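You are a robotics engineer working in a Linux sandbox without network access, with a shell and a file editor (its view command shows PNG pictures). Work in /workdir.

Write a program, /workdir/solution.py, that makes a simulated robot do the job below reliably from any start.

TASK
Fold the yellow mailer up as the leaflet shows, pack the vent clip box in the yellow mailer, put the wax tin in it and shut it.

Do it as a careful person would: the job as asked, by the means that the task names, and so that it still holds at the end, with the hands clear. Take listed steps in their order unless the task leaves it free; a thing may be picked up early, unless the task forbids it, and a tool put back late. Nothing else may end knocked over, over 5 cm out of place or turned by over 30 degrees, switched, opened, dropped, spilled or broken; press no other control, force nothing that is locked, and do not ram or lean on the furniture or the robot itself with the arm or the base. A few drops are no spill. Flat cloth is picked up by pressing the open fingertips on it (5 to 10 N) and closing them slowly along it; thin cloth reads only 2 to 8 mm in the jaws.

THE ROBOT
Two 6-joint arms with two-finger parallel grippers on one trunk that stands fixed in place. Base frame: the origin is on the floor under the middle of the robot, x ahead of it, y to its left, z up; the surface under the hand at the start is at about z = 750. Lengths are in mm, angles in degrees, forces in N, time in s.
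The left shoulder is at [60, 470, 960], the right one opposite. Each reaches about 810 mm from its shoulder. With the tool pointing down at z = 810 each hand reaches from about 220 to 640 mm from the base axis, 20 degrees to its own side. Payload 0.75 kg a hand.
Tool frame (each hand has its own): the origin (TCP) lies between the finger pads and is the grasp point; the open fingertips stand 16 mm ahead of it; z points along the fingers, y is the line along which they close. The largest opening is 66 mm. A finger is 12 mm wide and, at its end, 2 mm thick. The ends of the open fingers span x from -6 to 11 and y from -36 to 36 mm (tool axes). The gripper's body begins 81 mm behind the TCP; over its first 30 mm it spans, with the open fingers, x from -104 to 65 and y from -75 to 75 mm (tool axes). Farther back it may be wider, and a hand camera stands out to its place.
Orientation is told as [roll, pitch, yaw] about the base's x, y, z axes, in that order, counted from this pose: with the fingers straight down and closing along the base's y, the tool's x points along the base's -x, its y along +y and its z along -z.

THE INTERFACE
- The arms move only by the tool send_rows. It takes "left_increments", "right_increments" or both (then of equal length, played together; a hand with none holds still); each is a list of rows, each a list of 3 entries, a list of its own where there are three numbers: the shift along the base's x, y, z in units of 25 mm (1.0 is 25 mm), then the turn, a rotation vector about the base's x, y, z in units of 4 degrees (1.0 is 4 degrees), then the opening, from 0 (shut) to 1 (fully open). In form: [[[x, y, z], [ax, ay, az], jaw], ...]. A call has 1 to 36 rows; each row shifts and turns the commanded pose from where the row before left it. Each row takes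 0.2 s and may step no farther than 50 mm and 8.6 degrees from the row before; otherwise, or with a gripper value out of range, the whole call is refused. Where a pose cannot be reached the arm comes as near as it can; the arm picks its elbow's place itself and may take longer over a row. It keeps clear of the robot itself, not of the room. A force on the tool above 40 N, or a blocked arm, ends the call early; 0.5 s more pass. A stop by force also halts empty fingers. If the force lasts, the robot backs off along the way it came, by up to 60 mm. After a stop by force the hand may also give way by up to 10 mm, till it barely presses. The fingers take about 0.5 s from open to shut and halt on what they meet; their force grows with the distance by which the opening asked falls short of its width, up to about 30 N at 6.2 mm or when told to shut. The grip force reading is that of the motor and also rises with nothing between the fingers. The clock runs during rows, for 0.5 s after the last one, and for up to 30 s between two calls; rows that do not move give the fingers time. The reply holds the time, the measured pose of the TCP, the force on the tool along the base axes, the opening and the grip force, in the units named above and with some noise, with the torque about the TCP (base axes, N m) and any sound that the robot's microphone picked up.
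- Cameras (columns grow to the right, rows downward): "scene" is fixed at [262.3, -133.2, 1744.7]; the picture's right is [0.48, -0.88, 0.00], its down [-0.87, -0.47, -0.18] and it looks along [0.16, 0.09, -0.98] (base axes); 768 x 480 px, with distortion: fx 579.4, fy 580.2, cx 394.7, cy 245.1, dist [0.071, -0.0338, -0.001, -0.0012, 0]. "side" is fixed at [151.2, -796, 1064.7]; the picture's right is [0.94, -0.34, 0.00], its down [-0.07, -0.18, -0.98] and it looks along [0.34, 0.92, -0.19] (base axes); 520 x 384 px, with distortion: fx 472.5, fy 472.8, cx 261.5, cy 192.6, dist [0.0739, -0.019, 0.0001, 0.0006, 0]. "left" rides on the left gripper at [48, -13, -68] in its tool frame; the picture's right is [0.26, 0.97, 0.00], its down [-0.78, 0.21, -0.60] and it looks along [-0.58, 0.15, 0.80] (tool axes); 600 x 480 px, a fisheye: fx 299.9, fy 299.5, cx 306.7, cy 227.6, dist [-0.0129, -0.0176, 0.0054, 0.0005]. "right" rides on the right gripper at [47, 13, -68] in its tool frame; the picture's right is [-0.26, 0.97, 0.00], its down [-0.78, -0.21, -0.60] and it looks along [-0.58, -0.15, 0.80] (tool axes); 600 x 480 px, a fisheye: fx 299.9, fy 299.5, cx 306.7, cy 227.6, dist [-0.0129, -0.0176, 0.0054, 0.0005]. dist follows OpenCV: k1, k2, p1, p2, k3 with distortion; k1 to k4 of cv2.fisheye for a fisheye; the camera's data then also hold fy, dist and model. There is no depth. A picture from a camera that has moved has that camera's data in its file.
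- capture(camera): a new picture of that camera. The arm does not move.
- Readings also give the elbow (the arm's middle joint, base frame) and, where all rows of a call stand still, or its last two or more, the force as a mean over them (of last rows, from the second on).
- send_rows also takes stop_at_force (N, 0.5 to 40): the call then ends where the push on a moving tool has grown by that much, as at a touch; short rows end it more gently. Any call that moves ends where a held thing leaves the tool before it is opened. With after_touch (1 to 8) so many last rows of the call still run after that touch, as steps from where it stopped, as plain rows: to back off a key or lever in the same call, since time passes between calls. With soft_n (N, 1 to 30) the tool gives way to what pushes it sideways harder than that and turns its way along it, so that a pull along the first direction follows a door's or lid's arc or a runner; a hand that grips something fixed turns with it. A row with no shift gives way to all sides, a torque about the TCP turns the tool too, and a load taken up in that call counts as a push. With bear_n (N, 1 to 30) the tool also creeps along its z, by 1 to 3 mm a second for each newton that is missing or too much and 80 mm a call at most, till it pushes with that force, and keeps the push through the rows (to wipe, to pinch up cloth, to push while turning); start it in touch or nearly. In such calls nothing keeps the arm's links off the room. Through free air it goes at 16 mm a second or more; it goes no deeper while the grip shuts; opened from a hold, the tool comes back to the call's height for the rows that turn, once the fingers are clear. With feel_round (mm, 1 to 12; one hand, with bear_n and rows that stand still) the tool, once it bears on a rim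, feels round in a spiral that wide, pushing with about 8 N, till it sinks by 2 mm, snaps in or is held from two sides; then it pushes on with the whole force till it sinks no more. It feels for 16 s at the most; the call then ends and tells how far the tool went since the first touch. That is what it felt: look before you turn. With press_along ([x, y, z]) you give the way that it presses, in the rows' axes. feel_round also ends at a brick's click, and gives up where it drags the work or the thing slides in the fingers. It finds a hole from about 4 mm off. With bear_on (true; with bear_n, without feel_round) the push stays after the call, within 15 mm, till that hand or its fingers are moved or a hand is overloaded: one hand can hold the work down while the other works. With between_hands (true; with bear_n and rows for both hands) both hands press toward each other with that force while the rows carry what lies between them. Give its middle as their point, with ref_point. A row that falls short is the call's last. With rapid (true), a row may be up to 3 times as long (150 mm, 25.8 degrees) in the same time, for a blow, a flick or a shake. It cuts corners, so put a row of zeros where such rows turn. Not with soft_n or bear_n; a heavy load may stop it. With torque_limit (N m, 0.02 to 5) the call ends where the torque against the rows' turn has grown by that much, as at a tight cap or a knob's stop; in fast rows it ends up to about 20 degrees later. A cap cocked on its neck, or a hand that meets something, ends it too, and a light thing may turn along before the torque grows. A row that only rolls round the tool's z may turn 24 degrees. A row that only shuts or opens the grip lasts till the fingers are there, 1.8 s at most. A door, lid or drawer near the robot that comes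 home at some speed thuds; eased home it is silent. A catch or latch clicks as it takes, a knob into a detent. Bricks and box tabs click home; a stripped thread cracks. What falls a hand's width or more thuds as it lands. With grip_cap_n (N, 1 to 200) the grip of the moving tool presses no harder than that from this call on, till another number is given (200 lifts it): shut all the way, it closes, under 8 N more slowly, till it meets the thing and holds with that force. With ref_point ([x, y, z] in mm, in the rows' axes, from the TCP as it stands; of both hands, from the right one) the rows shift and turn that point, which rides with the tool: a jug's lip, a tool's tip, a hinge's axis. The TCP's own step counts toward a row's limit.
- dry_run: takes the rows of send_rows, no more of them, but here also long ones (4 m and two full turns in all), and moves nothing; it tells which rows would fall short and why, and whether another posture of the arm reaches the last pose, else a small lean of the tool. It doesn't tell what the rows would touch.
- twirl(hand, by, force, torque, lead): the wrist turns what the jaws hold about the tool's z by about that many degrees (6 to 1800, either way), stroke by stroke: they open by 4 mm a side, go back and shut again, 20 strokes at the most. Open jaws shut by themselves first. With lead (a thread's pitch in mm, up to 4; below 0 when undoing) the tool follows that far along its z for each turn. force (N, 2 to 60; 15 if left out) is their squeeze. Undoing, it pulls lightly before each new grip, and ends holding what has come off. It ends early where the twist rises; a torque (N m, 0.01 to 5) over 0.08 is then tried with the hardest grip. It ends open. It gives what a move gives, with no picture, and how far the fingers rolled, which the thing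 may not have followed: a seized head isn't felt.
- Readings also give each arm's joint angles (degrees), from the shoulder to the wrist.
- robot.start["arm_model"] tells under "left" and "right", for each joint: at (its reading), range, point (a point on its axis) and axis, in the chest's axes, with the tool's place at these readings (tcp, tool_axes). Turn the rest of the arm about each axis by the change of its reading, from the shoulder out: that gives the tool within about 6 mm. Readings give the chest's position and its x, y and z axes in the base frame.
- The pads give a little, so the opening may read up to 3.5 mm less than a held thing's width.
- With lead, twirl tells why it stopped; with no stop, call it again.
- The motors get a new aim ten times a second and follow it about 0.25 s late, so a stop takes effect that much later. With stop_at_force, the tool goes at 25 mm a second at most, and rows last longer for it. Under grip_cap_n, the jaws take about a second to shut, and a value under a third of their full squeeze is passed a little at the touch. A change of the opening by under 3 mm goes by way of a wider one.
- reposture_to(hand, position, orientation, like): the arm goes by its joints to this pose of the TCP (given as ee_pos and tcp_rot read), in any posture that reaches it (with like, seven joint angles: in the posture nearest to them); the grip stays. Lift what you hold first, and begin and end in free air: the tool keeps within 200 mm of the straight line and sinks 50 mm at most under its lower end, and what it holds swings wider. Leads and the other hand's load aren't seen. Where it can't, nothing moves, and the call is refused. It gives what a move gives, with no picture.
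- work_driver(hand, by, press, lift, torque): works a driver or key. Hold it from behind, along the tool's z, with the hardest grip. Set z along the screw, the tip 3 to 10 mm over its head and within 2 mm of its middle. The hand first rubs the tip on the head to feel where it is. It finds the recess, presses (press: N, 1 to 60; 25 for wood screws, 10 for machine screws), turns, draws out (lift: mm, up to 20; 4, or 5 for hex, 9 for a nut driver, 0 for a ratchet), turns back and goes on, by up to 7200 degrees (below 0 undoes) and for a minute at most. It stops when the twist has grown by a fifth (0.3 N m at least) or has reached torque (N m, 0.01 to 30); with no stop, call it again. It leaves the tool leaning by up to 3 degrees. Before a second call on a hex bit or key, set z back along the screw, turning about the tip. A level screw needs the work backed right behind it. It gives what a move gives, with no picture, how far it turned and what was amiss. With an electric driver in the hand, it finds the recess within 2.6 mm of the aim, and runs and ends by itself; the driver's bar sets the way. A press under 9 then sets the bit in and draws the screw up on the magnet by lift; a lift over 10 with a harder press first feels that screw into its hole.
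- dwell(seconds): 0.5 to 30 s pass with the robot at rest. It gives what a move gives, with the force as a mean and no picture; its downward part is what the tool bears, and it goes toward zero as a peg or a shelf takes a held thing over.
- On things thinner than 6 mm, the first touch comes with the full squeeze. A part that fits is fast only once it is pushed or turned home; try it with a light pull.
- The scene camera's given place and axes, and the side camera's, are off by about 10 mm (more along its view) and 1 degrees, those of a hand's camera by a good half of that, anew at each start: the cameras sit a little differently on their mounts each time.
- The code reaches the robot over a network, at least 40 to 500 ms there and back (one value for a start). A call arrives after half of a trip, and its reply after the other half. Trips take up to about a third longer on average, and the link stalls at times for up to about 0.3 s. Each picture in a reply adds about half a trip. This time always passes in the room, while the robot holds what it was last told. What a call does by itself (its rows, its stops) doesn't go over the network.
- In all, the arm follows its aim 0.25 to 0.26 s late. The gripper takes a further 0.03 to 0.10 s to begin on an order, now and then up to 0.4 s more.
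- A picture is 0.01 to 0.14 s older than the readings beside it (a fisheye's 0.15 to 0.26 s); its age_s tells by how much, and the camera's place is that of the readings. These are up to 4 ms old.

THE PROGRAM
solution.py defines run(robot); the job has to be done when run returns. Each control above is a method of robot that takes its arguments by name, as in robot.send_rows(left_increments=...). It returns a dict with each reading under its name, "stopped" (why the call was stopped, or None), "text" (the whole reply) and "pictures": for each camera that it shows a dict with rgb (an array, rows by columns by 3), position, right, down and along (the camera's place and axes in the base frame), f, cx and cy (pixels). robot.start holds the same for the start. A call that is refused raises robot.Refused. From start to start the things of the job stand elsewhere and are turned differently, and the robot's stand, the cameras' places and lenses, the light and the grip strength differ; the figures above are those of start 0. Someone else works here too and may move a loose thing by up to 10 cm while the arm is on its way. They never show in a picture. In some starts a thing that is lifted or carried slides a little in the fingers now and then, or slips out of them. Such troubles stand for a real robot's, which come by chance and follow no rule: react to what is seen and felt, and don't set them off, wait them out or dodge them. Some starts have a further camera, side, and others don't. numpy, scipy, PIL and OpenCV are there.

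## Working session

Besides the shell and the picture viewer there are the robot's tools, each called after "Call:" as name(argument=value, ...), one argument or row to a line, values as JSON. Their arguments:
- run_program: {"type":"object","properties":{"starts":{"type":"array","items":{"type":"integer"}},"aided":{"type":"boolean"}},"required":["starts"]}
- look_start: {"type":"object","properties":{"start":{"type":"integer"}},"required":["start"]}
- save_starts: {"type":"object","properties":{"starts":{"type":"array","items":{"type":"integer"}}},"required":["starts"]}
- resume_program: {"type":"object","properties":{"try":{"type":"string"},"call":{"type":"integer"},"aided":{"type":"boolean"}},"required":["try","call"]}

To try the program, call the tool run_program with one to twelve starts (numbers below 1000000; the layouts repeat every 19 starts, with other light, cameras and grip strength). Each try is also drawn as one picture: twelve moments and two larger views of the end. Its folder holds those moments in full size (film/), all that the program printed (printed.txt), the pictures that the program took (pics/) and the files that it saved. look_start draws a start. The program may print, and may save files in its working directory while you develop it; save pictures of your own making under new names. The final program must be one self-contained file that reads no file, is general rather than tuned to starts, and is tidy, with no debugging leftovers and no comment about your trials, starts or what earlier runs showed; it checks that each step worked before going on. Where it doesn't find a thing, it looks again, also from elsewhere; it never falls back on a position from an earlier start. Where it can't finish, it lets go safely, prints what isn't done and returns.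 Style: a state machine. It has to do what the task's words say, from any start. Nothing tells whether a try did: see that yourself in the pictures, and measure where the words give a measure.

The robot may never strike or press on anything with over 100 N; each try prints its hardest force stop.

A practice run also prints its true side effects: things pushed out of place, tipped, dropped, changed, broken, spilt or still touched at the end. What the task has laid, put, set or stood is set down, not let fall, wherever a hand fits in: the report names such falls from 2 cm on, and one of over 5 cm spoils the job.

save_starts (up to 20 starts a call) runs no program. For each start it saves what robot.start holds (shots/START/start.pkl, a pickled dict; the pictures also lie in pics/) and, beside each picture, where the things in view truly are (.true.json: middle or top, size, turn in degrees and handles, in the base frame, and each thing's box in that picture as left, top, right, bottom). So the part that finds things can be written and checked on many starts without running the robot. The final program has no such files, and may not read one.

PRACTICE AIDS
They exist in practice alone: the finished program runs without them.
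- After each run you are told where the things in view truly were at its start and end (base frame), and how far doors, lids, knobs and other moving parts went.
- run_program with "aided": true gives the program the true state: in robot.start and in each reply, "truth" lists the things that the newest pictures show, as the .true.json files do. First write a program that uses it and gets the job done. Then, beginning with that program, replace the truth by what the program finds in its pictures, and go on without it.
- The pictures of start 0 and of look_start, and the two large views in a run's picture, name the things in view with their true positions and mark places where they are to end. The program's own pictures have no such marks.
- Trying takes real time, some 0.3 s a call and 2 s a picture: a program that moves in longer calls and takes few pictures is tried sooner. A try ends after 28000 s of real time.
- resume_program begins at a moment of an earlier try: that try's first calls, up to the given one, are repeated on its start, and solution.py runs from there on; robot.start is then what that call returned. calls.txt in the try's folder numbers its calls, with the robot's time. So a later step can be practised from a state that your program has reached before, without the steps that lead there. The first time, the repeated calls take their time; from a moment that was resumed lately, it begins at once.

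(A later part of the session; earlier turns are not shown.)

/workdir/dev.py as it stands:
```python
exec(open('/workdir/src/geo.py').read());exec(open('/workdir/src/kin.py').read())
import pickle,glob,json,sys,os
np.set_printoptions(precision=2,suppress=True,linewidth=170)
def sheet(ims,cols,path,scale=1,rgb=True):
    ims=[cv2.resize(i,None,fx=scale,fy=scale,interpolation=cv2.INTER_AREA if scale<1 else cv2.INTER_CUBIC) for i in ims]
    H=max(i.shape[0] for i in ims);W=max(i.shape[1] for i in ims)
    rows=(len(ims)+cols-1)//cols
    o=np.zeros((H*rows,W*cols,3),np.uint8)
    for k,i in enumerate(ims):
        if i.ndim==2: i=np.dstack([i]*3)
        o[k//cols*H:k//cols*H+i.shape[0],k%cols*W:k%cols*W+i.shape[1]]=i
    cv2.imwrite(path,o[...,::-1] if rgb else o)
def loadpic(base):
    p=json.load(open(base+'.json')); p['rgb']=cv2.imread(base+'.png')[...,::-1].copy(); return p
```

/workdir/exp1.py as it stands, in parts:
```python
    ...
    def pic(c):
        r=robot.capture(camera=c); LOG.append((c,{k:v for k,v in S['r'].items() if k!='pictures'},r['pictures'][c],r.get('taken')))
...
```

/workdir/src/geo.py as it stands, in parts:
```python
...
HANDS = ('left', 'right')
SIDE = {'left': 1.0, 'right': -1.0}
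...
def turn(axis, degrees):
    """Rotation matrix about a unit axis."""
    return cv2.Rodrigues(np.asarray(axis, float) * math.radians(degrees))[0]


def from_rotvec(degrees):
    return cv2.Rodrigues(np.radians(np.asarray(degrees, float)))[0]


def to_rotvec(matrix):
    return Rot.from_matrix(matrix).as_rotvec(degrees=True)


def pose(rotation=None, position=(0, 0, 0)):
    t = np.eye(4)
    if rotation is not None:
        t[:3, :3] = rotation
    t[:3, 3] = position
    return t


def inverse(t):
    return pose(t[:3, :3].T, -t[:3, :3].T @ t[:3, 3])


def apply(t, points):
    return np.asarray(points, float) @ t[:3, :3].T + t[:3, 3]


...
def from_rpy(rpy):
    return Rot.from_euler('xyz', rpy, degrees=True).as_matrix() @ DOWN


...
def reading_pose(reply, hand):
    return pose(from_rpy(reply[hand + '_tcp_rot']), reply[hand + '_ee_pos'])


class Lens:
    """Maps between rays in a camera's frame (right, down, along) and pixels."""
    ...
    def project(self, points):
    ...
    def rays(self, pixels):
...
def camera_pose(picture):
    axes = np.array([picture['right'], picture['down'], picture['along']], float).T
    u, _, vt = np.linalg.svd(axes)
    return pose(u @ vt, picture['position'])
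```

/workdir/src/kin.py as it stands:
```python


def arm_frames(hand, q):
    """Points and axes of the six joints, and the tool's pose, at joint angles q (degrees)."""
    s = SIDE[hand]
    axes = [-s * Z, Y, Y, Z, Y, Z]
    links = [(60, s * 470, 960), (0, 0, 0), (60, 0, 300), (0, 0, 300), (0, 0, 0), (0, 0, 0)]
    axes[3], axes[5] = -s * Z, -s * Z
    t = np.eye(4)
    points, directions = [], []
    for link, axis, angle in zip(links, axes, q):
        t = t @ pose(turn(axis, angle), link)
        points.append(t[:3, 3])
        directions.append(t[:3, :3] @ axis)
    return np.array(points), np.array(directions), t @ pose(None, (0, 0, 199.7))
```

View /workdir/pics/a.png

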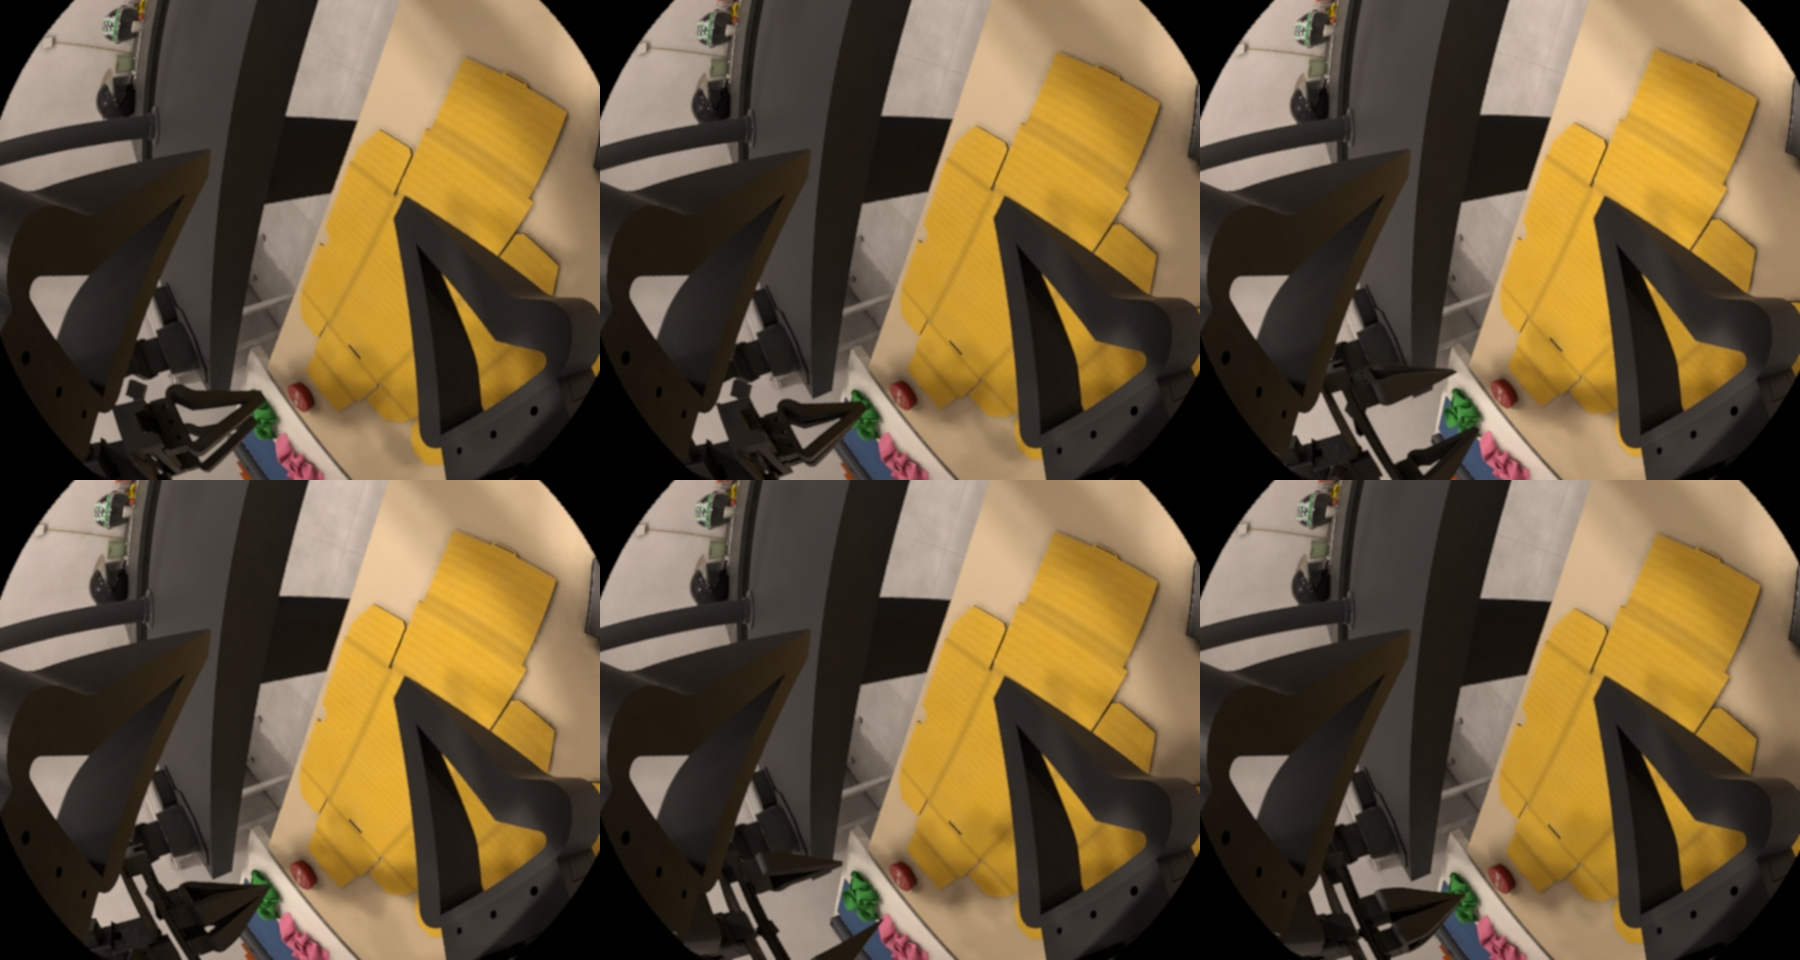

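View /workdir/pics/b.png

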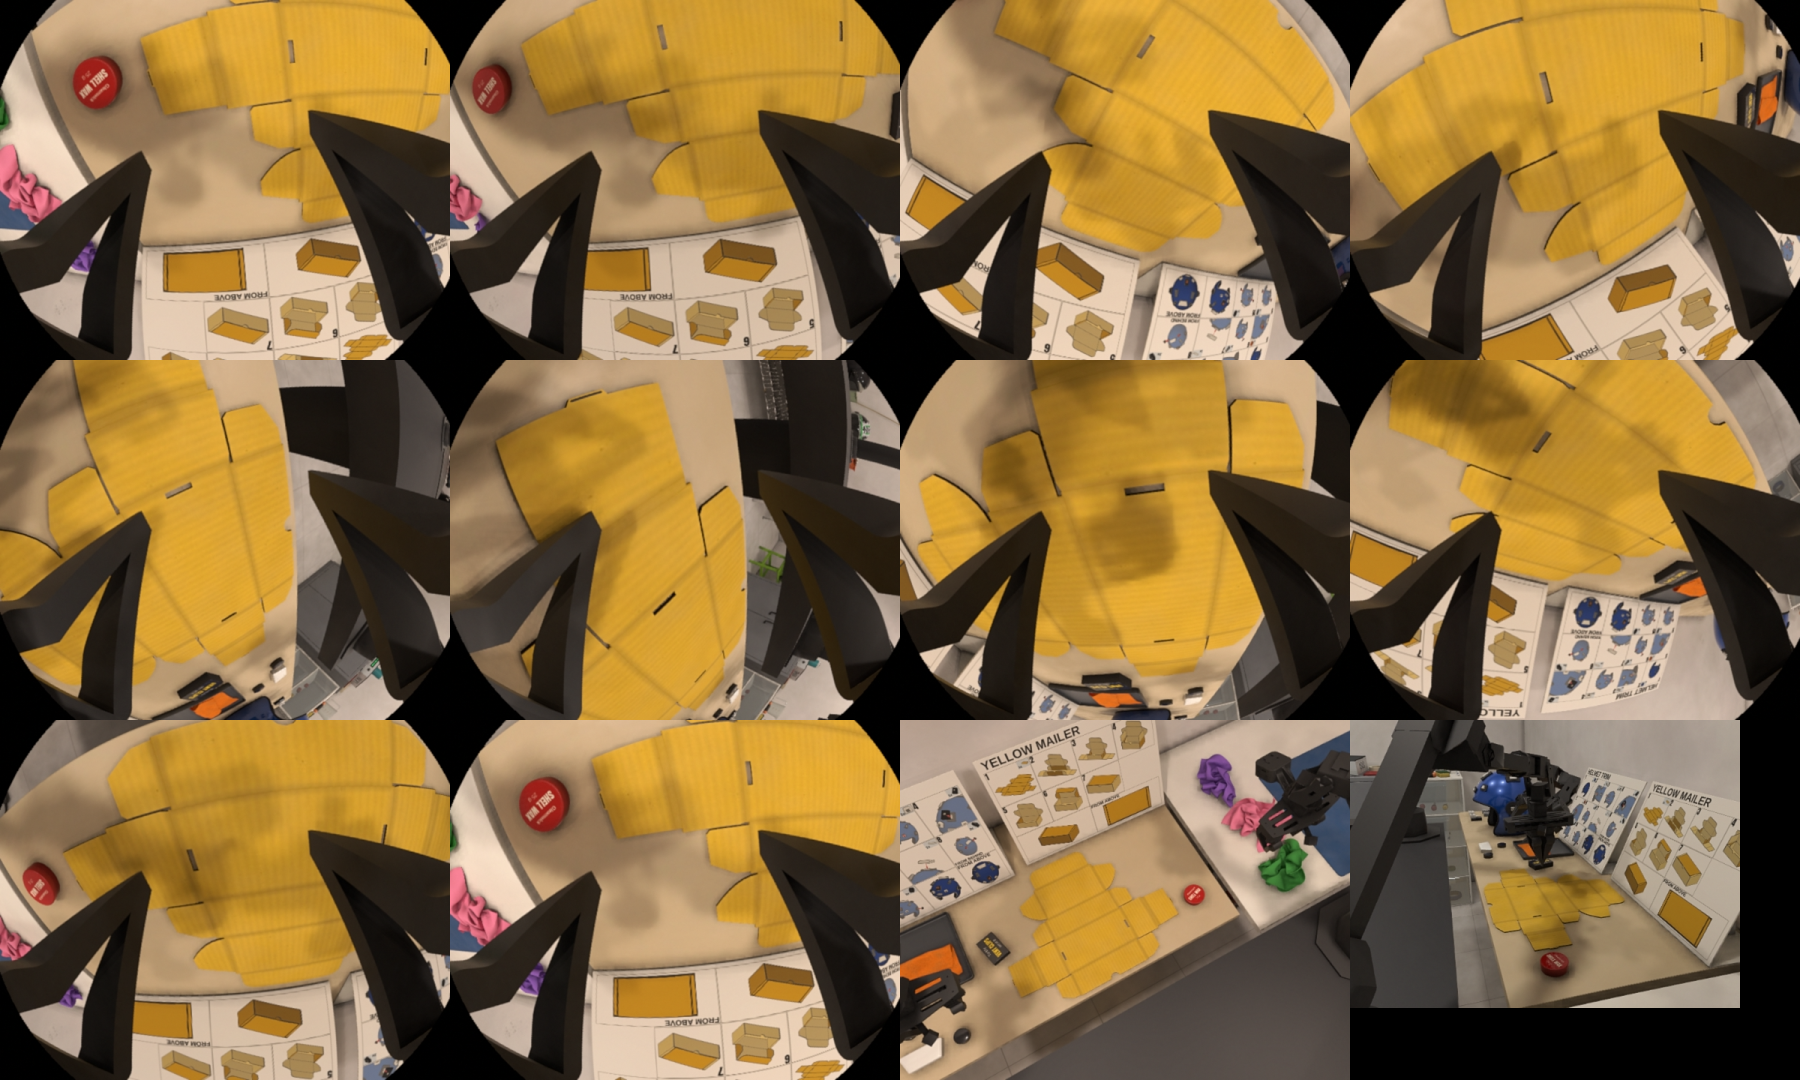

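```bash
cd /workdir; cat >> dev.py <<'E'
def rectify(pic,M,u0=-130,u1=280,v0=-240,v1=240,res=3,T=None,z=0):
    # top view in mailer frame M: up = +u, left = +v
    T=camera_pose(pic) if T is None else T
    uu=np.arange(u1,u0,-1/res); vv=np.arange(v1,v0,-1/res)
    P=np.stack(list(np.meshgrid(uu,vv,indexing='ij'))+[np.full((len(uu),len(vv)),z)],-1)
    px=Lens(pic).project(apply(inverse(T)@M,P)).astype(np.float32)
    return cv2.remap(pic['rgb'],px[...,0],px[...,1],cv2.INTER_CUBIC)
E
cat > t2.py <<'E'
exec(open('dev.py').read())
L=pickle.load(open('runs/003_start14/log.pkl','rb'))
M=pose(None,[370,50,753])
im=rectify(L[20][2],pose(None,[371,54,753]),res=3)
for u in range(-120,280,20):
    cv2.line(im,(0,(280-u)*3),(20,(280-u)*3),(0,0,255));cv2.putText(im,str(u),(22,(280-u)*3),0,0.4,(0,0,255))
cv2.imwrite('pics/a.png',im[...,::-1])
sheet([rectify(L[i][2],M,res=1.2) for i in (0,1,4,6,10,12)],3,'pics/b.png')
E
python3 t2.py
```

```text
(no output)
```

View /workdir/pics/a.png

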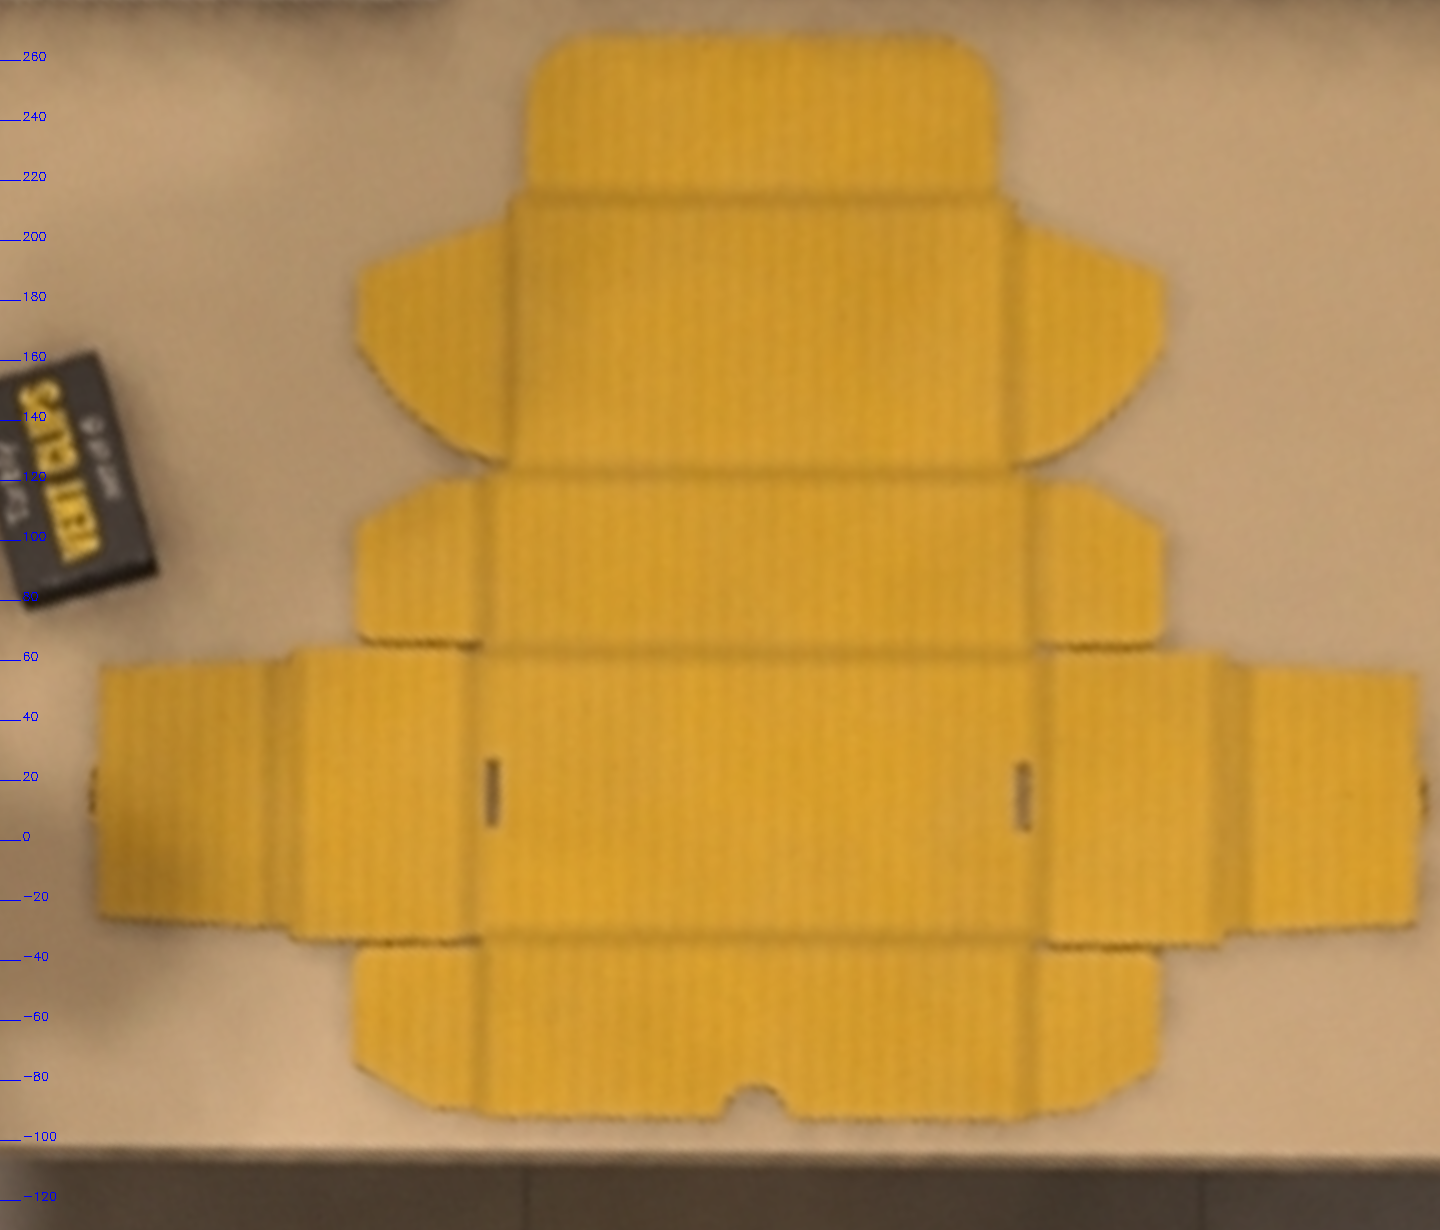

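View /workdir/pics/b.png

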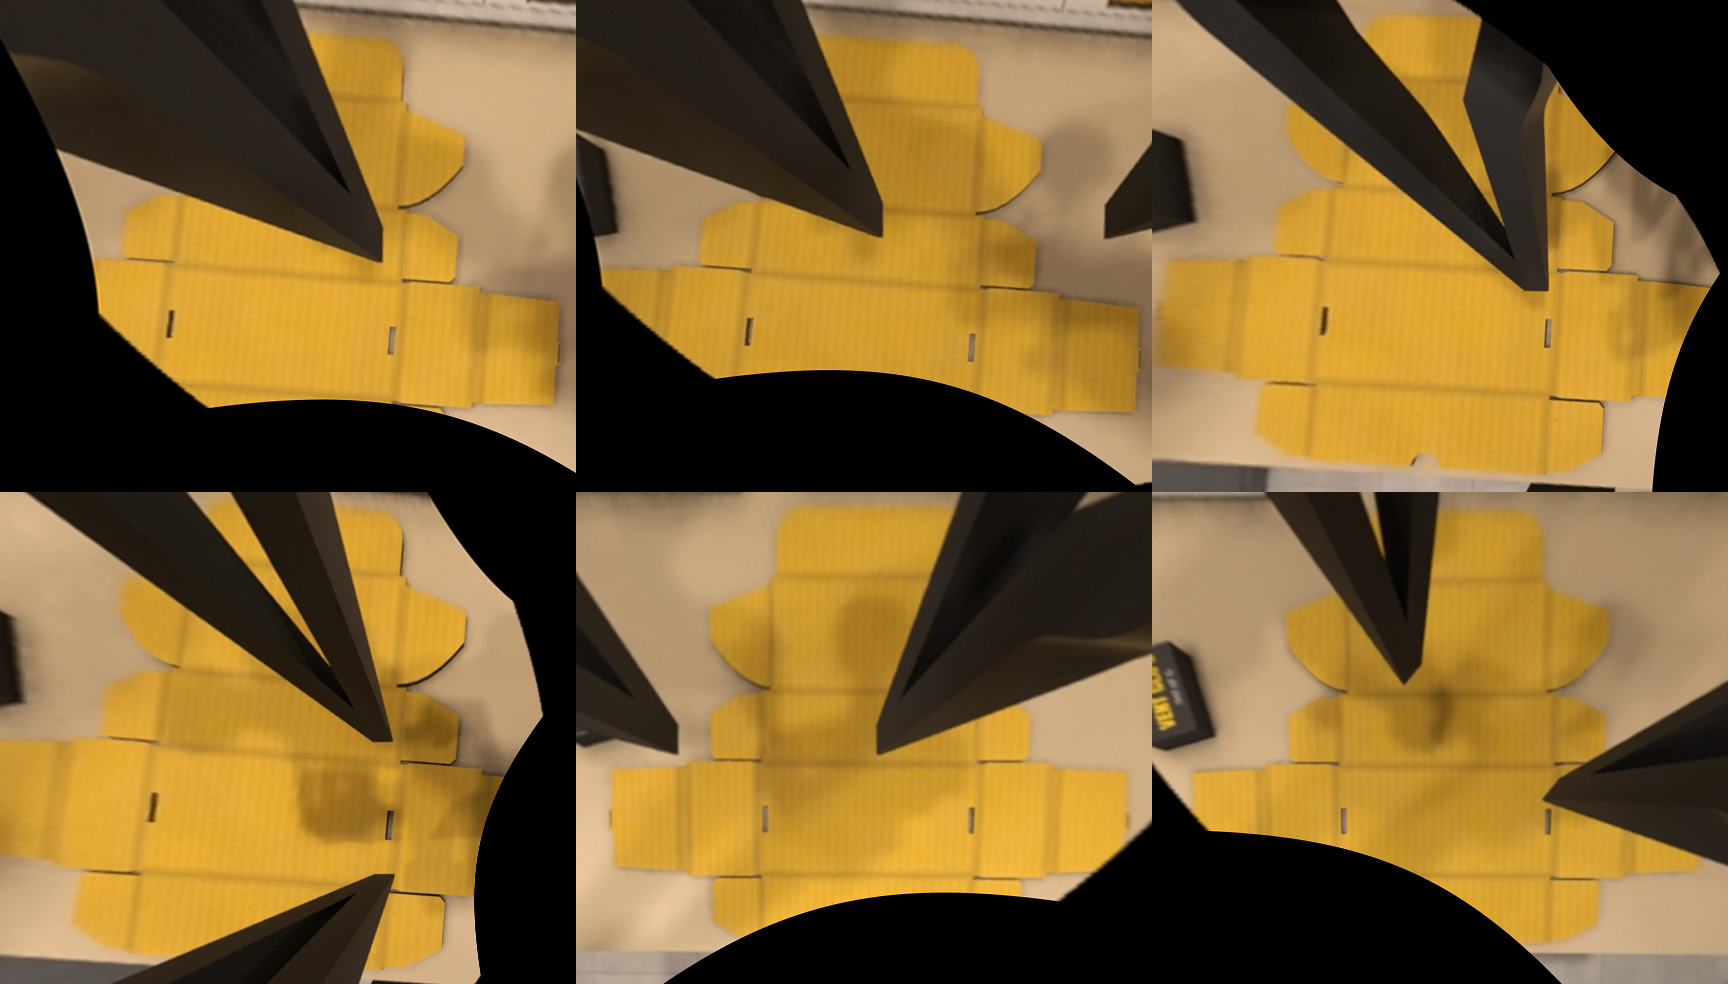

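```bash
cd /workdir; cat > t3.py <<'E'
exec(open('dev.py').read())
# half outline (u,v), top face
HALF=[(-96,0),(-97.5,5.5),(-101,9.5),(-107,11),(-106.5,90),(-104,93),(-104,108),(-91,134),(-53,134),(-50,131),(-50,95),(-48.5,95),(-48.5,155),(-45,155),(-42,219.5),(42,219.5),(45,155),(48.5,155),(48.5,95),(50,95),(50,131),(53,134),(91,134),(105,108),(105,93),(110,84),(113,96),(122,111),(135,124),(150,134),(176,134),(192,83.5),(199,83.5),(199,78.5),(235,78.5),(244,76),(250.5,69.5),(253,60),(253,0)]
def outline(half,step=4):
    P=[];N=[];I=[]
    for s in(1,-1):
        for k,(a,b) in enumerate(zip(half[:-1],half[1:])):
            a=np.array(a,float);b=np.array(b,float);L=np.linalg.norm(b-a)
            if L<8: continue
            if abs(a[0])>48 and abs(a[0])<51 and abs(b[0]-a[0])<1:
                if abs(a[0])>49.5: continue
                a,b=(a,b) if a[1]>b[1] else (a,b)
            n=max(1,int((L-4)/step))
            d=(b-a)/L
            for t in (np.arange(n)+.5)/n*(L-4)+2:
                p=a+d*t
                if 48<abs(p[0])<51 and p[1]<138: continue
                P.append([p[0],s*p[1],0]);N.append([-d[1],s*d[0],0]);I.append(k)
    return np.array(P),np.array(N),np.array(I)
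def find_edges(pic,T,P,N,R):
    lens=Lens(pic); Ti=inverse(T)
    p=lens.project(apply(Ti,P)); t=lens.project(apply(Ti,P+np.cross(N,Z)*.5))-p; o=lens.project(apply(Ti,P+N*.5))-p
    n=np.stack([t[:,1],-t[:,0]],1); n/=np.linalg.norm(n,axis=1,keepdims=True); n*=np.sign((n*o).sum(1))[:,None]
    rgb=pic['rgb'].astype(np.float32)
    C=cv2.GaussianBlur(rgb[...,1]-rgb[...,2],(0,0),0.7); V=cv2.GaussianBlur(rgb.max(2),(0,0),0.7)
    s=np.arange(-R-5,R+5.01,.5)
    q=(p[:,None]+n[:,None]*s[None,:,None]).astype(np.float32)
    c=cv2.remap(C,q[...,0],q[...,1],cv2.INTER_LINEAR); v=cv2.remap(V,q[...,0],q[...,1],cv2.INTER_LINEAR)
    g=c[:,8:-12]-c[:,12:-8]
    y=c/(v+10)
    ok=(y[:,4:-16]>.4)&(y[:,18:-2]<.33)&(v[:,20:]>60)
    gg=g*ok
    k=np.clip(gg.argmax(1),1,g.shape[1]-2); i=np.arange(len(k))
    a,b,d=g[i,k-1],g[i,k],g[i,k+1]
    good=(gg[i,k]>10)&(b>=a)&(b>=d)
    off=s[10:-10][k]+.25*(a-d)/np.minimum(a-2*b+d,-1e-3)
    return p+n*off[:,None],n,good
def delta(x): return pose(from_rotvec(x[3:]),x[:3])
def fit(pic,T,P,N,Rs=(30,20,12,6,3,3)):
    lens=Lens(pic)
    for R in Rs:
        q,n,good=find_edges(pic,T,P,N,R)
        f=lambda x:((lens.project(apply(inverse(T@delta(x)),P[good]))-q[good])*n[good]).sum(1)
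        r=least_squares(lambda x:np.r_[f(x),x*(0.15 if R>6 else 0.02)],np.zeros(6),loss='soft_l1' if R>6 else 'cauchy',f_scale=max(.5,R/8))
        T=T@delta(r.x)
    return T,f(r.x),good,q,n
if __name__=='__main__':
    P,N,I=outline(HALF)
    data=[]
    for run,M in(('003_start14',pose(None,[370,50,753])),('003_start13',pose(turn(Z,-1),[400,25,753]))):
        L=pickle.load(open(f'runs/{run}/log.pkl','rb'))
        for k,l in enumerate(L):
            if l[0]=='side' or k>21: continue
            T0=inverse(M)@camera_pose(l[2])
            T,res,good,q,n=fit(l[2],T0,P,N)
            data.append([run,k,l,T,M])
            print(run,k,l[0],good.sum(),'%.2f'%np.median(abs(res)),T[:3,3]-T0[:3,3],to_rotvec(T[:3,:3]@T0[:3,:3].T))
    # refine edges: offset of each segment
    offs={}
    for run,k,l,T,M in data:
        if l[0]=='scene':continue
        q,n,good=find_edges(l[2],T,P,N,6)
        ray=Lens(l[2]).rays(q)@T[:3,:3].T; hit=T[:3,3]-ray*(T[2,3]/ray[:,2])[:,None]
        e=((hit-P)*N).sum(1); near=np.linalg.norm(P-T[:3,3],axis=1)<260
        for j in np.where(good&near)[0]: offs.setdefault(I[j],[]).append((e[j],np.linalg.norm(P[j,:2]*[1,np.sign(P[j,1])]-HALF[I[j]])))
    for k in sorted(offs):
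        a=np.array(offs[k]); Ln=np.linalg.norm(np.subtract(HALF[k],HALF[k+1]))
        pf=np.polyfit(a[:,1]/Ln,a[:,0],1) if Ln>20 else [0,np.median(a[:,0])]
        print(HALF[k],HALF[k+1],len(a),'med %.2f sd %.2f  ends %.2f %.2f'%(np.median(a[:,0]),a[:,0].std(),pf[1],pf[0]+pf[1]))
    pickle.dump(data,open('cal1.pkl','wb'))
E
python3 t3.py
```

```text
003_start14 0 right 147 0.25 [ 0.9   0.38 -9.43] [-0.5  -2.16  4.06]
003_start14 1 right 173 0.24 [  0.83   2.48 -10.5 ] [-0.55 -2.46  3.88]
003_start14 2 right 179 0.15 [  1.99   3.52 -10.36] [-0.3  -1.99  4.04]
003_start14 3 right 205 0.24 [ -1.49   2.61 -11.87] [-0.55 -3.72  3.8 ]
003_start14 4 right 230 0.23 [ -6.04   6.76 -11.2 ] [ 0.51 -1.66  2.99]
003_start14 5 right 180 0.26 [-10.03   4.94  -9.99] [ 0.87 -2.13  2.76]
003_start14 6 right 209 0.25 [ -1.45   2.52 -10.43] [-0.64 -1.67  4.24]
003_start14 7 right 184 0.15 [ 0.43  2.42 -7.52] [-0.71 -2.32  4.66]
003_start14 8 right 179 0.23 [ -2.16  -2.59 -12.42] [ 0.11 -2.36  4.05]
003_start14 9 right 138 0.24 [-0.52 -3.18 -9.15] [-0.46 -2.06  3.81]
003_start14 10 left 210 0.29 [1.36 1.96 8.84] [0.41 2.58 0.51]
003_start14 11 left 193 0.24 [2.59 1.4  8.4 ] [0.49 2.61 0.32]
003_start14 12 left 180 0.29 [3.11 4.42 8.79] [0.32 2.65 0.05]
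003_start14 13 left 164 0.21 [3.24 4.55 7.52] [-0.57  2.71 -0.35]
003_start14 14 left 131 0.18 [7.1  5.05 8.36] [-0.05  2.41 -0.74]
003_start14 15 left 162 0.19 [7.68 3.72 7.09] [-0.46  2.43 -0.54]
003_start14 16 left 114 0.19 [4.69 4.64 6.92] [0.86 2.59 0.35]
003_start14 17 left 160 0.19 [1.79 5.16 5.28] [1.07 2.15 0.97]
003_start14 18 left 241 0.23 [1.47 2.51 7.78] [0.68 2.43 0.36]
003_start14 19 left 203 0.25 [1.68 1.9  8.55] [0.39 2.62 0.52]
003_start14 20 scene 316 0.14 [-15.45   0.55   0.65] [0.34 0.04 0.42]
003_start13 0 right 157 0.25 [-2.76 -2.94 12.4 ] [-2.23 -1.05  0.94]
003_start13 1 right 199 0.27 [-3.16 -2.37 11.68] [-2.09 -1.2   0.83]
003_start13 2 right 172 0.17 [ 0.13 -4.   13.05] [-1.75 -1.13  0.89]
003_start13 3 right 212 0.25 [-4.92 -8.38  8.02] [-1.58 -0.64  1.72]
003_start13 4 right 192 0.25 [ 9.35 -3.93 10.69] [-1.45 -0.67  0.97]
003_start13 5 right 164 0.17 [11.68 -4.24  8.75] [-1.46 -0.81  1.39]
003_start13 6 right 199 0.24 [ 4.49 -3.88 12.55] [-1.33 -0.81  1.24]
003_start13 7 right 215 0.16 [-3.12 -8.01  9.52] [-1.48 -1.4   1.17]
003_start13 8 right 228 0.23 [-4.32 -3.49 10.08] [-1.85 -1.45  1.06]
003_start13 9 right 155 0.22 [-2.85 -3.11 12.18] [-2.2  -1.09  1.03]
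003_start13 10 left 182 0.17 [-1.61 -6.08 -3.16] [ 1.1  -3.25  1.04]
003_start13 11 left 204 0.25 [-1.05 -7.66 -3.95] [ 1.01 -3.43  1.47]
003_start13 12 left 186 0.20 [-2.25 -5.7  -2.82] [ 0.31 -2.92  1.23]
003_start13 13 left 204 0.22 [-5.23 -7.38 -4.68] [ 1.08 -1.57  0.4 ]
003_start13 14 left 137 0.22 [-8.66 -6.66 -2.29] [ 2.48 -2.1   2.01]
003_start13 15 left 137 0.18 [-9.5  -6.01 -2.24] [ 3.53 -1.76  0.96]
003_start13 16 left 123 0.27 [-5.03 -3.91 -2.11] [ 0.42 -2.14  0.58]
003_start13 17 left 178 0.17 [-4.51 -8.02 -1.41] [-0.79 -2.16 -0.1 ]
003_start13 18 left 242 0.19 [-2.89 -6.15 -3.76] [ 0.23 -3.53  1.  ]
003_start13 19 left 177 0.22 [-2.31 -4.31 -3.62] [ 1.16 -3.28  0.97]
003_start13 20 scene 318 0.18 [-20.69  -9.74  18.35] [ 1.07 -1.    1.11]
(-107, 11) (-106.5, 90) 501 med 0.05 sd 0.19  ends -0.13 0.30
(-104, 93) (-104, 108) 47 med 0.22 sd 0.23  ends 0.22 0.22
(-104, 108) (-91, 134) 162 med -0.85 sd 0.51  ends 0.16 -1.83
(-91, 134) (-53, 134) 262 med 0.00 sd 0.16  ends -0.07 0.06
(-48.5, 95) (-48.5, 155) 138 med 0.22 sd 0.18  ends 0.29 0.22
(-45, 155) (-42, 219.5) 293 med -0.24 sd 0.22  ends -0.30 -0.26
(-42, 219.5) (42, 219.5) 234 med 0.07 sd 0.63  ends 0.18 0.56
(42, 219.5) (45, 155) 221 med -0.08 sd 0.18  ends -0.12 -0.15
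(48.5, 155) (48.5, 95) 119 med 0.50 sd 0.21  ends 0.47 0.41
(53, 134) (91, 134) 197 med 0.23 sd 0.33  ends 0.28 0.26
(91, 134) (105, 108) 109 med -0.57 sd 0.37  ends -1.09 0.00
(105, 108) (105, 93) 38 med 0.07 sd 0.33  ends 0.07 0.07
(105, 93) (110, 84) 2 med 0.28 sd 0.32  ends 0.28 0.28
(110, 84) (113, 96) 16 med -0.19 sd 0.21  ends -0.19 -0.19
(113, 96) (122, 111) 46 med 0.16 sd 0.21  ends 0.16 0.16
(122, 111) (135, 124) 28 med -0.26 sd 0.21  ends -0.26 -0.26
(135, 124) (150, 134) 17 med -0.06 sd 0.21  ends -0.06 -0.06
(150, 134) (176, 134) 15 med -0.22 sd 0.14  ends -0.14 -0.21
(176, 134) (192, 83.5) 27 med -0.53 sd 0.45  ends -1.27 0.24
(199, 78.5) (235, 78.5) 5 med -0.16 sd 0.08  ends -0.22 -0.20
```

```bash
cd /workdir; cat > t4.py <<'E'
exec(open('dev.py').read())
data=pickle.load(open('cal1.pkl','rb'))
def delta(x): return pose(from_rotvec(x[3:]),x[:3])
for run in('003_start14','003_start13'):
  for h in HANDS:
    D=[d for d in data if d[0]==run and d[2][0]==h]
    qs=[np.delete(d[2][1][h+'_joint angles'],2) for d in D]
    Tr=[reading_pose(d[2][1],h) for d in D]
    C=[inverse(t)@camera_pose(d[2][2]) for t,d in zip(Tr,D)]
    C0=pose(Rot.from_matrix([c[:3,:3] for c in C]).mean().as_matrix(),np.mean([c[:3,3] for c in C],0))
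    def res(x):
        out=[]
        for q,t,d in zip(qs,Tr,D):
            Tp=arm_frames(h,q+x[:6])[2]@inverse(arm_frames(h,q)[2])@camera_pose(d[2][2])@delta(x[6:12])
            Tm=d[4]@d[3]
            out.append(np.r_[Tm[:3,3]-Tp[:3,3],to_rotvec(Tm[:3,:3]@Tp[:3,:3].T)*3])
        return np.array(out)
    r=least_squares(lambda x:np.r_[res(x).ravel(),x[:6]/3,x[6:9]/5,x[9:12]/.7],np.zeros(12))
    print(run,h,r.x); print(np.c_[res(r.x)/[1,1,1,3,3,3],np.array(qs).round()])
E
python3 t4.py
```

```text
003_start14 left [-0.73  0.68 -1.19  1.4   2.32 -0.62  0.46  3.68 -5.61  0.41 -0.13 -0.06]
[[ -0.5   -0.35   0.14   0.19   0.02   0.02  49.    30.    78.     0.    72.    49.  ]
 [  0.78  -2.23   0.25   0.19   0.04   0.01  52.    45.    56.     0.    80.    52.  ]
 [  1.11   0.45   0.4   -0.26   0.    -0.21  52.    45.    55.     0.    80.    12.  ]
 [  0.33   0.45  -0.28   0.07   0.38  -0.08  44.    31.    94.    33.    40.    21.  ]
 [  0.35  -0.57   0.91  -0.01   0.01   0.12  43.    61.    34.    24.   108.   -43.  ]
 [ -0.83  -1.61   0.78   0.28   0.01   0.16  36.    68.    39.    30.   114.   -52.  ]
 [  2.03   1.35  -0.4   -0.14   0.2   -0.21  54.    48.    64.     0.    70.   -38.  ]
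 [  0.3    1.35  -1.09  -0.24   0.14  -0.16  61.    28.    94.   -11.    41.    24.  ]
 [ -0.74  -0.38  -0.02  -0.01   0.    -0.12  61.    44.    61.    -2.    75.    61.  ]
 [ -0.29  -0.5   -0.15   0.2    0.05   0.04  49.    32.    75.     0.    73.    50.  ]]
003_start14 right [ 0.87 -0.47  1.1  -2.06 -1.57 -2.52  1.75 -2.56  8.18  0.01  0.25 -0.01]
[[  0.89   1.22   1.85  -0.09  -0.04  -0.13  49.    30.    77.     0.    73.    49.  ]
 [  0.71   1.87   0.4   -0.13  -0.21  -0.04  52.    43.    56.    -0.    79.    52.  ]
 [  1.38   1.04   0.27   0.07   0.1    0.13  52.    44.    55.     1.    80.    11.  ]
 [  1.09   0.66  -0.26   0.34  -0.39   0.09  44.    31.    95.    34.    39.    20.  ]
 [ -0.02   0.72  -0.68   0.02   0.2    0.31  44.    62.    32.    23.   109.   -43.  ]
 [ -1.31  -0.66  -0.58   0.14  -0.44   0.3   37.    69.    38.    30.   114.   -51.  ]
 [ -0.62  -1.51  -1.28  -0.29   0.13  -0.14  53.    47.    66.     0.    69.   -38.  ]
 [ -0.77  -0.54   0.42  -0.15  -0.02  -0.14  60.    28.    94.   -10.    41.    22.  ]
 [ -1.85  -2.1   -1.77   0.16  -0.18  -0.11  61.    44.    61.    -2.    75.    62.  ]
 [ -0.41  -2.25   2.09  -0.07   0.03  -0.42  49.    32.    77.     0.    72.    49.  ]]
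003_start13 left [ 1.25 -0.16  0.01 -2.8  -0.53  2.92 -1.19 -1.76  3.08 -0.69 -0.29 -0.39]
[[ -0.18  -0.53   1.2    0.15   0.01   0.14  49.    30.    78.    -0.    72.    49.  ]
 [  1.34  -1.24   0.34   0.13  -0.02   0.18  52.    45.    55.    -0.    80.    52.  ]
 [  1.74   0.93   0.78  -0.15   0.12  -0.08  52.    45.    55.     1.    80.    12.  ]
 [ -0.52  -0.53  -0.92  -0.    -0.17  -0.05  44.    30.    95.    33.    39.    21.  ]
 [ -0.32  -0.42  -0.53  -0.06   0.02   0.18  43.    63.    30.    24.   110.   -43.  ]
 [ -1.44  -0.07  -1.51  -0.06   0.13   0.13  37.    67.    40.    30.   113.   -52.  ]
 [  0.23   1.41  -0.33   0.15   0.18  -0.17  53.    48.    65.     1.    70.   -38.  ]
 [ -1.    -0.85   0.59   0.18  -0.05  -0.03  60.    28.    94.   -11.    41.    22.  ]
 [ -0.09  -0.41   0.25  -0.08  -0.    -0.02  61.    44.    61.    -2.    75.    62.  ]
 [ -0.72   1.28   0.86   0.14  -0.01   0.05  48.    32.    76.     1.    73.    48.  ]]
003_start13 right [  0.32   0.42  -0.66  -1.78   1.21  -0.24  -2.47   5.48 -12.04  -0.39  -0.13  -0.07]
[[  0.02   0.2    0.58  -0.17  -0.02  -0.11  49.    30.    77.     0.    73.    49.  ]
 [  0.28   1.17   0.41  -0.02  -0.04   0.06  52.    43.    56.     0.    80.    51.  ]
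 [  0.89   0.9    0.49   0.04   0.09   0.07  52.    45.    54.     1.    81.    12.  ]
 [  0.01   0.06  -0.37  -0.04  -0.    -0.19  44.    30.    95.    33.    39.    21.  ]
 [  0.77   0.77   0.73   0.     0.17   0.07  44.    62.    32.    24.   109.   -43.  ]
 [  0.3    0.36   1.57  -0.14  -0.29   0.11  36.    67.    40.    30.   112.   -52.  ]
 [  1.06  -0.4   -1.28   0.07   0.2    0.05  54.    48.    64.     0.    70.   -37.  ]
 [ -0.25  -1.11  -1.22   0.09   0.04  -0.01  60.    28.    94.   -11.    40.    23.  ]
 [ -0.85  -0.4   -1.1    0.05  -0.02   0.14  61.    44.    61.    -2.    75.    61.  ]
 [ -0.23  -0.17   0.28  -0.14  -0.06  -0.04  49.    32.    76.     0.    74.    49.  ]]
```

```bash
cd /workdir; cat >> src/kin.py <<'E'


def tool_pose(hand, q):
    return arm_frames(hand, q)[2]


def solve_joints(hand, target, near):
    """Joint angles that put the tool at target; the wrist is kept nearest to the angles near."""
    s = SIDE[hand]
    w = target[:3, 3] - 199.7 * target[:3, 2] - (60, s * 470, 960)
    upper, fore, crook = math.hypot(60, 300), 300.0, math.atan2(60, 300)
    span = min(np.linalg.norm(w), upper + fore - 0.01)
    bend = math.acos(np.clip((span ** 2 - upper ** 2 - fore ** 2) / (2 * upper * fore), -1, 1))
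    lean = math.atan2(math.hypot(w[0], w[1]), w[2])
    lean -= math.atan2(fore * math.sin(bend), upper + fore * math.cos(bend))
    q = np.degrees([-s * math.atan2(w[1], w[0]), lean - crook, bend + crook])
    r = (turn(Z, -s * q[0]) @ turn(Y, q[1] + q[2])).T @ target[:3, :3]
    wrists = []
    for flip in (1, -1):
        pitch = math.atan2(flip * math.hypot(r[0, 2], r[1, 2]), r[2, 2])
        roll = math.atan2(flip * r[1, 2], flip * r[0, 2])
        spin = math.atan2(flip * r[2, 1], -flip * r[2, 0])
        wrist = np.degrees([-s * roll, pitch, -s * spin])
        wrists.append(near[3:] + (wrist - near[3:] + 180) % 360 - 180)
    return np.r_[q, min(wrists, key=lambda a: np.abs(a - near[3:]).sum())]
E
cat > exp2.py <<'E'

import pickle
np.set_printoptions(precision=1,suppress=True,linewidth=160)
LOG=[];PICS=[]
def run(robot):
    st=robot.start
    S={'r':st}
    cmd={h:reading_pose(st,h) for h in HANDS}
    Q=lambda h:np.delete(S['r'][h+'_joint angles'],2)
    def send(paths,jaw=1.0):
        kw={}
        for h,P in paths.items():
            rows=[]
            for T in P:
                rows.append([list((T[:3,3]-cmd[h][:3,3])/25),list(to_rotvec(T[:3,:3]@cmd[h][:3,:3].T)/4),jaw]); cmd[h]=T
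            kw[h+'_increments']=rows
        r=robot.send_rows(**kw); S['r']=r
        if r['stopped'] or any('reach' in k for k in r): print(r['text'])
        LOG.append(({h:cmd[h].copy() for h in HANDS},{k:v for k,v in r.items() if k!='pictures'}))
    def line(h,T,n=None):
        d=T[:3,3]-cmd[h][:3,3]; rv=to_rotvec(T[:3,:3]@cmd[h][:3,:3].T)
        n=n or int(max(1,np.ceil(np.linalg.norm(d)/30),np.ceil(np.linalg.norm(rv)/6)))
        return [pose(from_rotvec(rv*k/n)@cmd[h][:3,:3],cmd[h][:3,3]+d*k/n) for k in range(1,n+1)]
    def pic(c):
        r=robot.capture(camera=c); PICS.append((c,{k:v for k,v in S['r'].items() if k!='pictures'},r['pictures'][c]))
    send({h:line(h,pose(from_rpy([0,0,0]),[350,SIDE[h]*200,980]),18) for h in HANDS})
    rng=np.random.default_rng(1)
    for base in ([350,200,980,0,0,0],[380,150,920,-40,0,-60],[300,300,950,-10,-10,0]):
        T0={h:pose(from_rpy(np.array(base[3:])*[SIDE[h],1,SIDE[h]]),np.array(base[:3])*[1,SIDE[h],1]) for h in HANDS}
        send({h:line(h,T0[h],14) for h in HANDS})
        q0={h:solve_joints(h,T0[h],Q(h)) for h in HANDS}; cur=np.zeros(6)
        for i in range(16):
            nxt=rng.uniform(-1,1,6)*[2.5,2.5,3,4,4,4]
            send({h:[tool_pose(h,q0[h]+cur+(nxt-cur)*k/5) for k in (1,2,3,4,5,5)] for h in HANDS}); cur=nxt
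    c=st['pictures']['side']
    print(c['position'],c['along'])
    if np.linalg.norm(c['position']-[151,-796,1064])<1:
        p=c['position']+290*c['along']+[0,0,-10]
        send({'right':line('right',pose(from_rpy([0,0,0]),p))})
        for jaw in (0,1):
          for yaw in (-110,-65,-20,25,70):
            send({'right':line('right',pose(from_rpy([0,0,yaw]),p))+[pose(from_rpy([0,0,yaw]),p)]*3},jaw)
            pic('side')
        for jaw in (1,.75,.5,.25,0):
            send({'right':[cmd['right']]*4},jaw); pic('right')
    pickle.dump((LOG,PICS),open('log.pkl','wb'))
E
cat src/geo.py src/kin.py exp2.py > solution.py; python3 - <<'E'
exec(open('/workdir/dev.py').read())
for h in HANDS:
    q=np.array([40,30,70,20,60,-30.]); print(solve_joints(h,tool_pose(h,q),q+5))
E
```

```text
[ 40.  30.  70.  20.  60. -30.]
[ 40.  30.  70.  20.  60. -30.]
```

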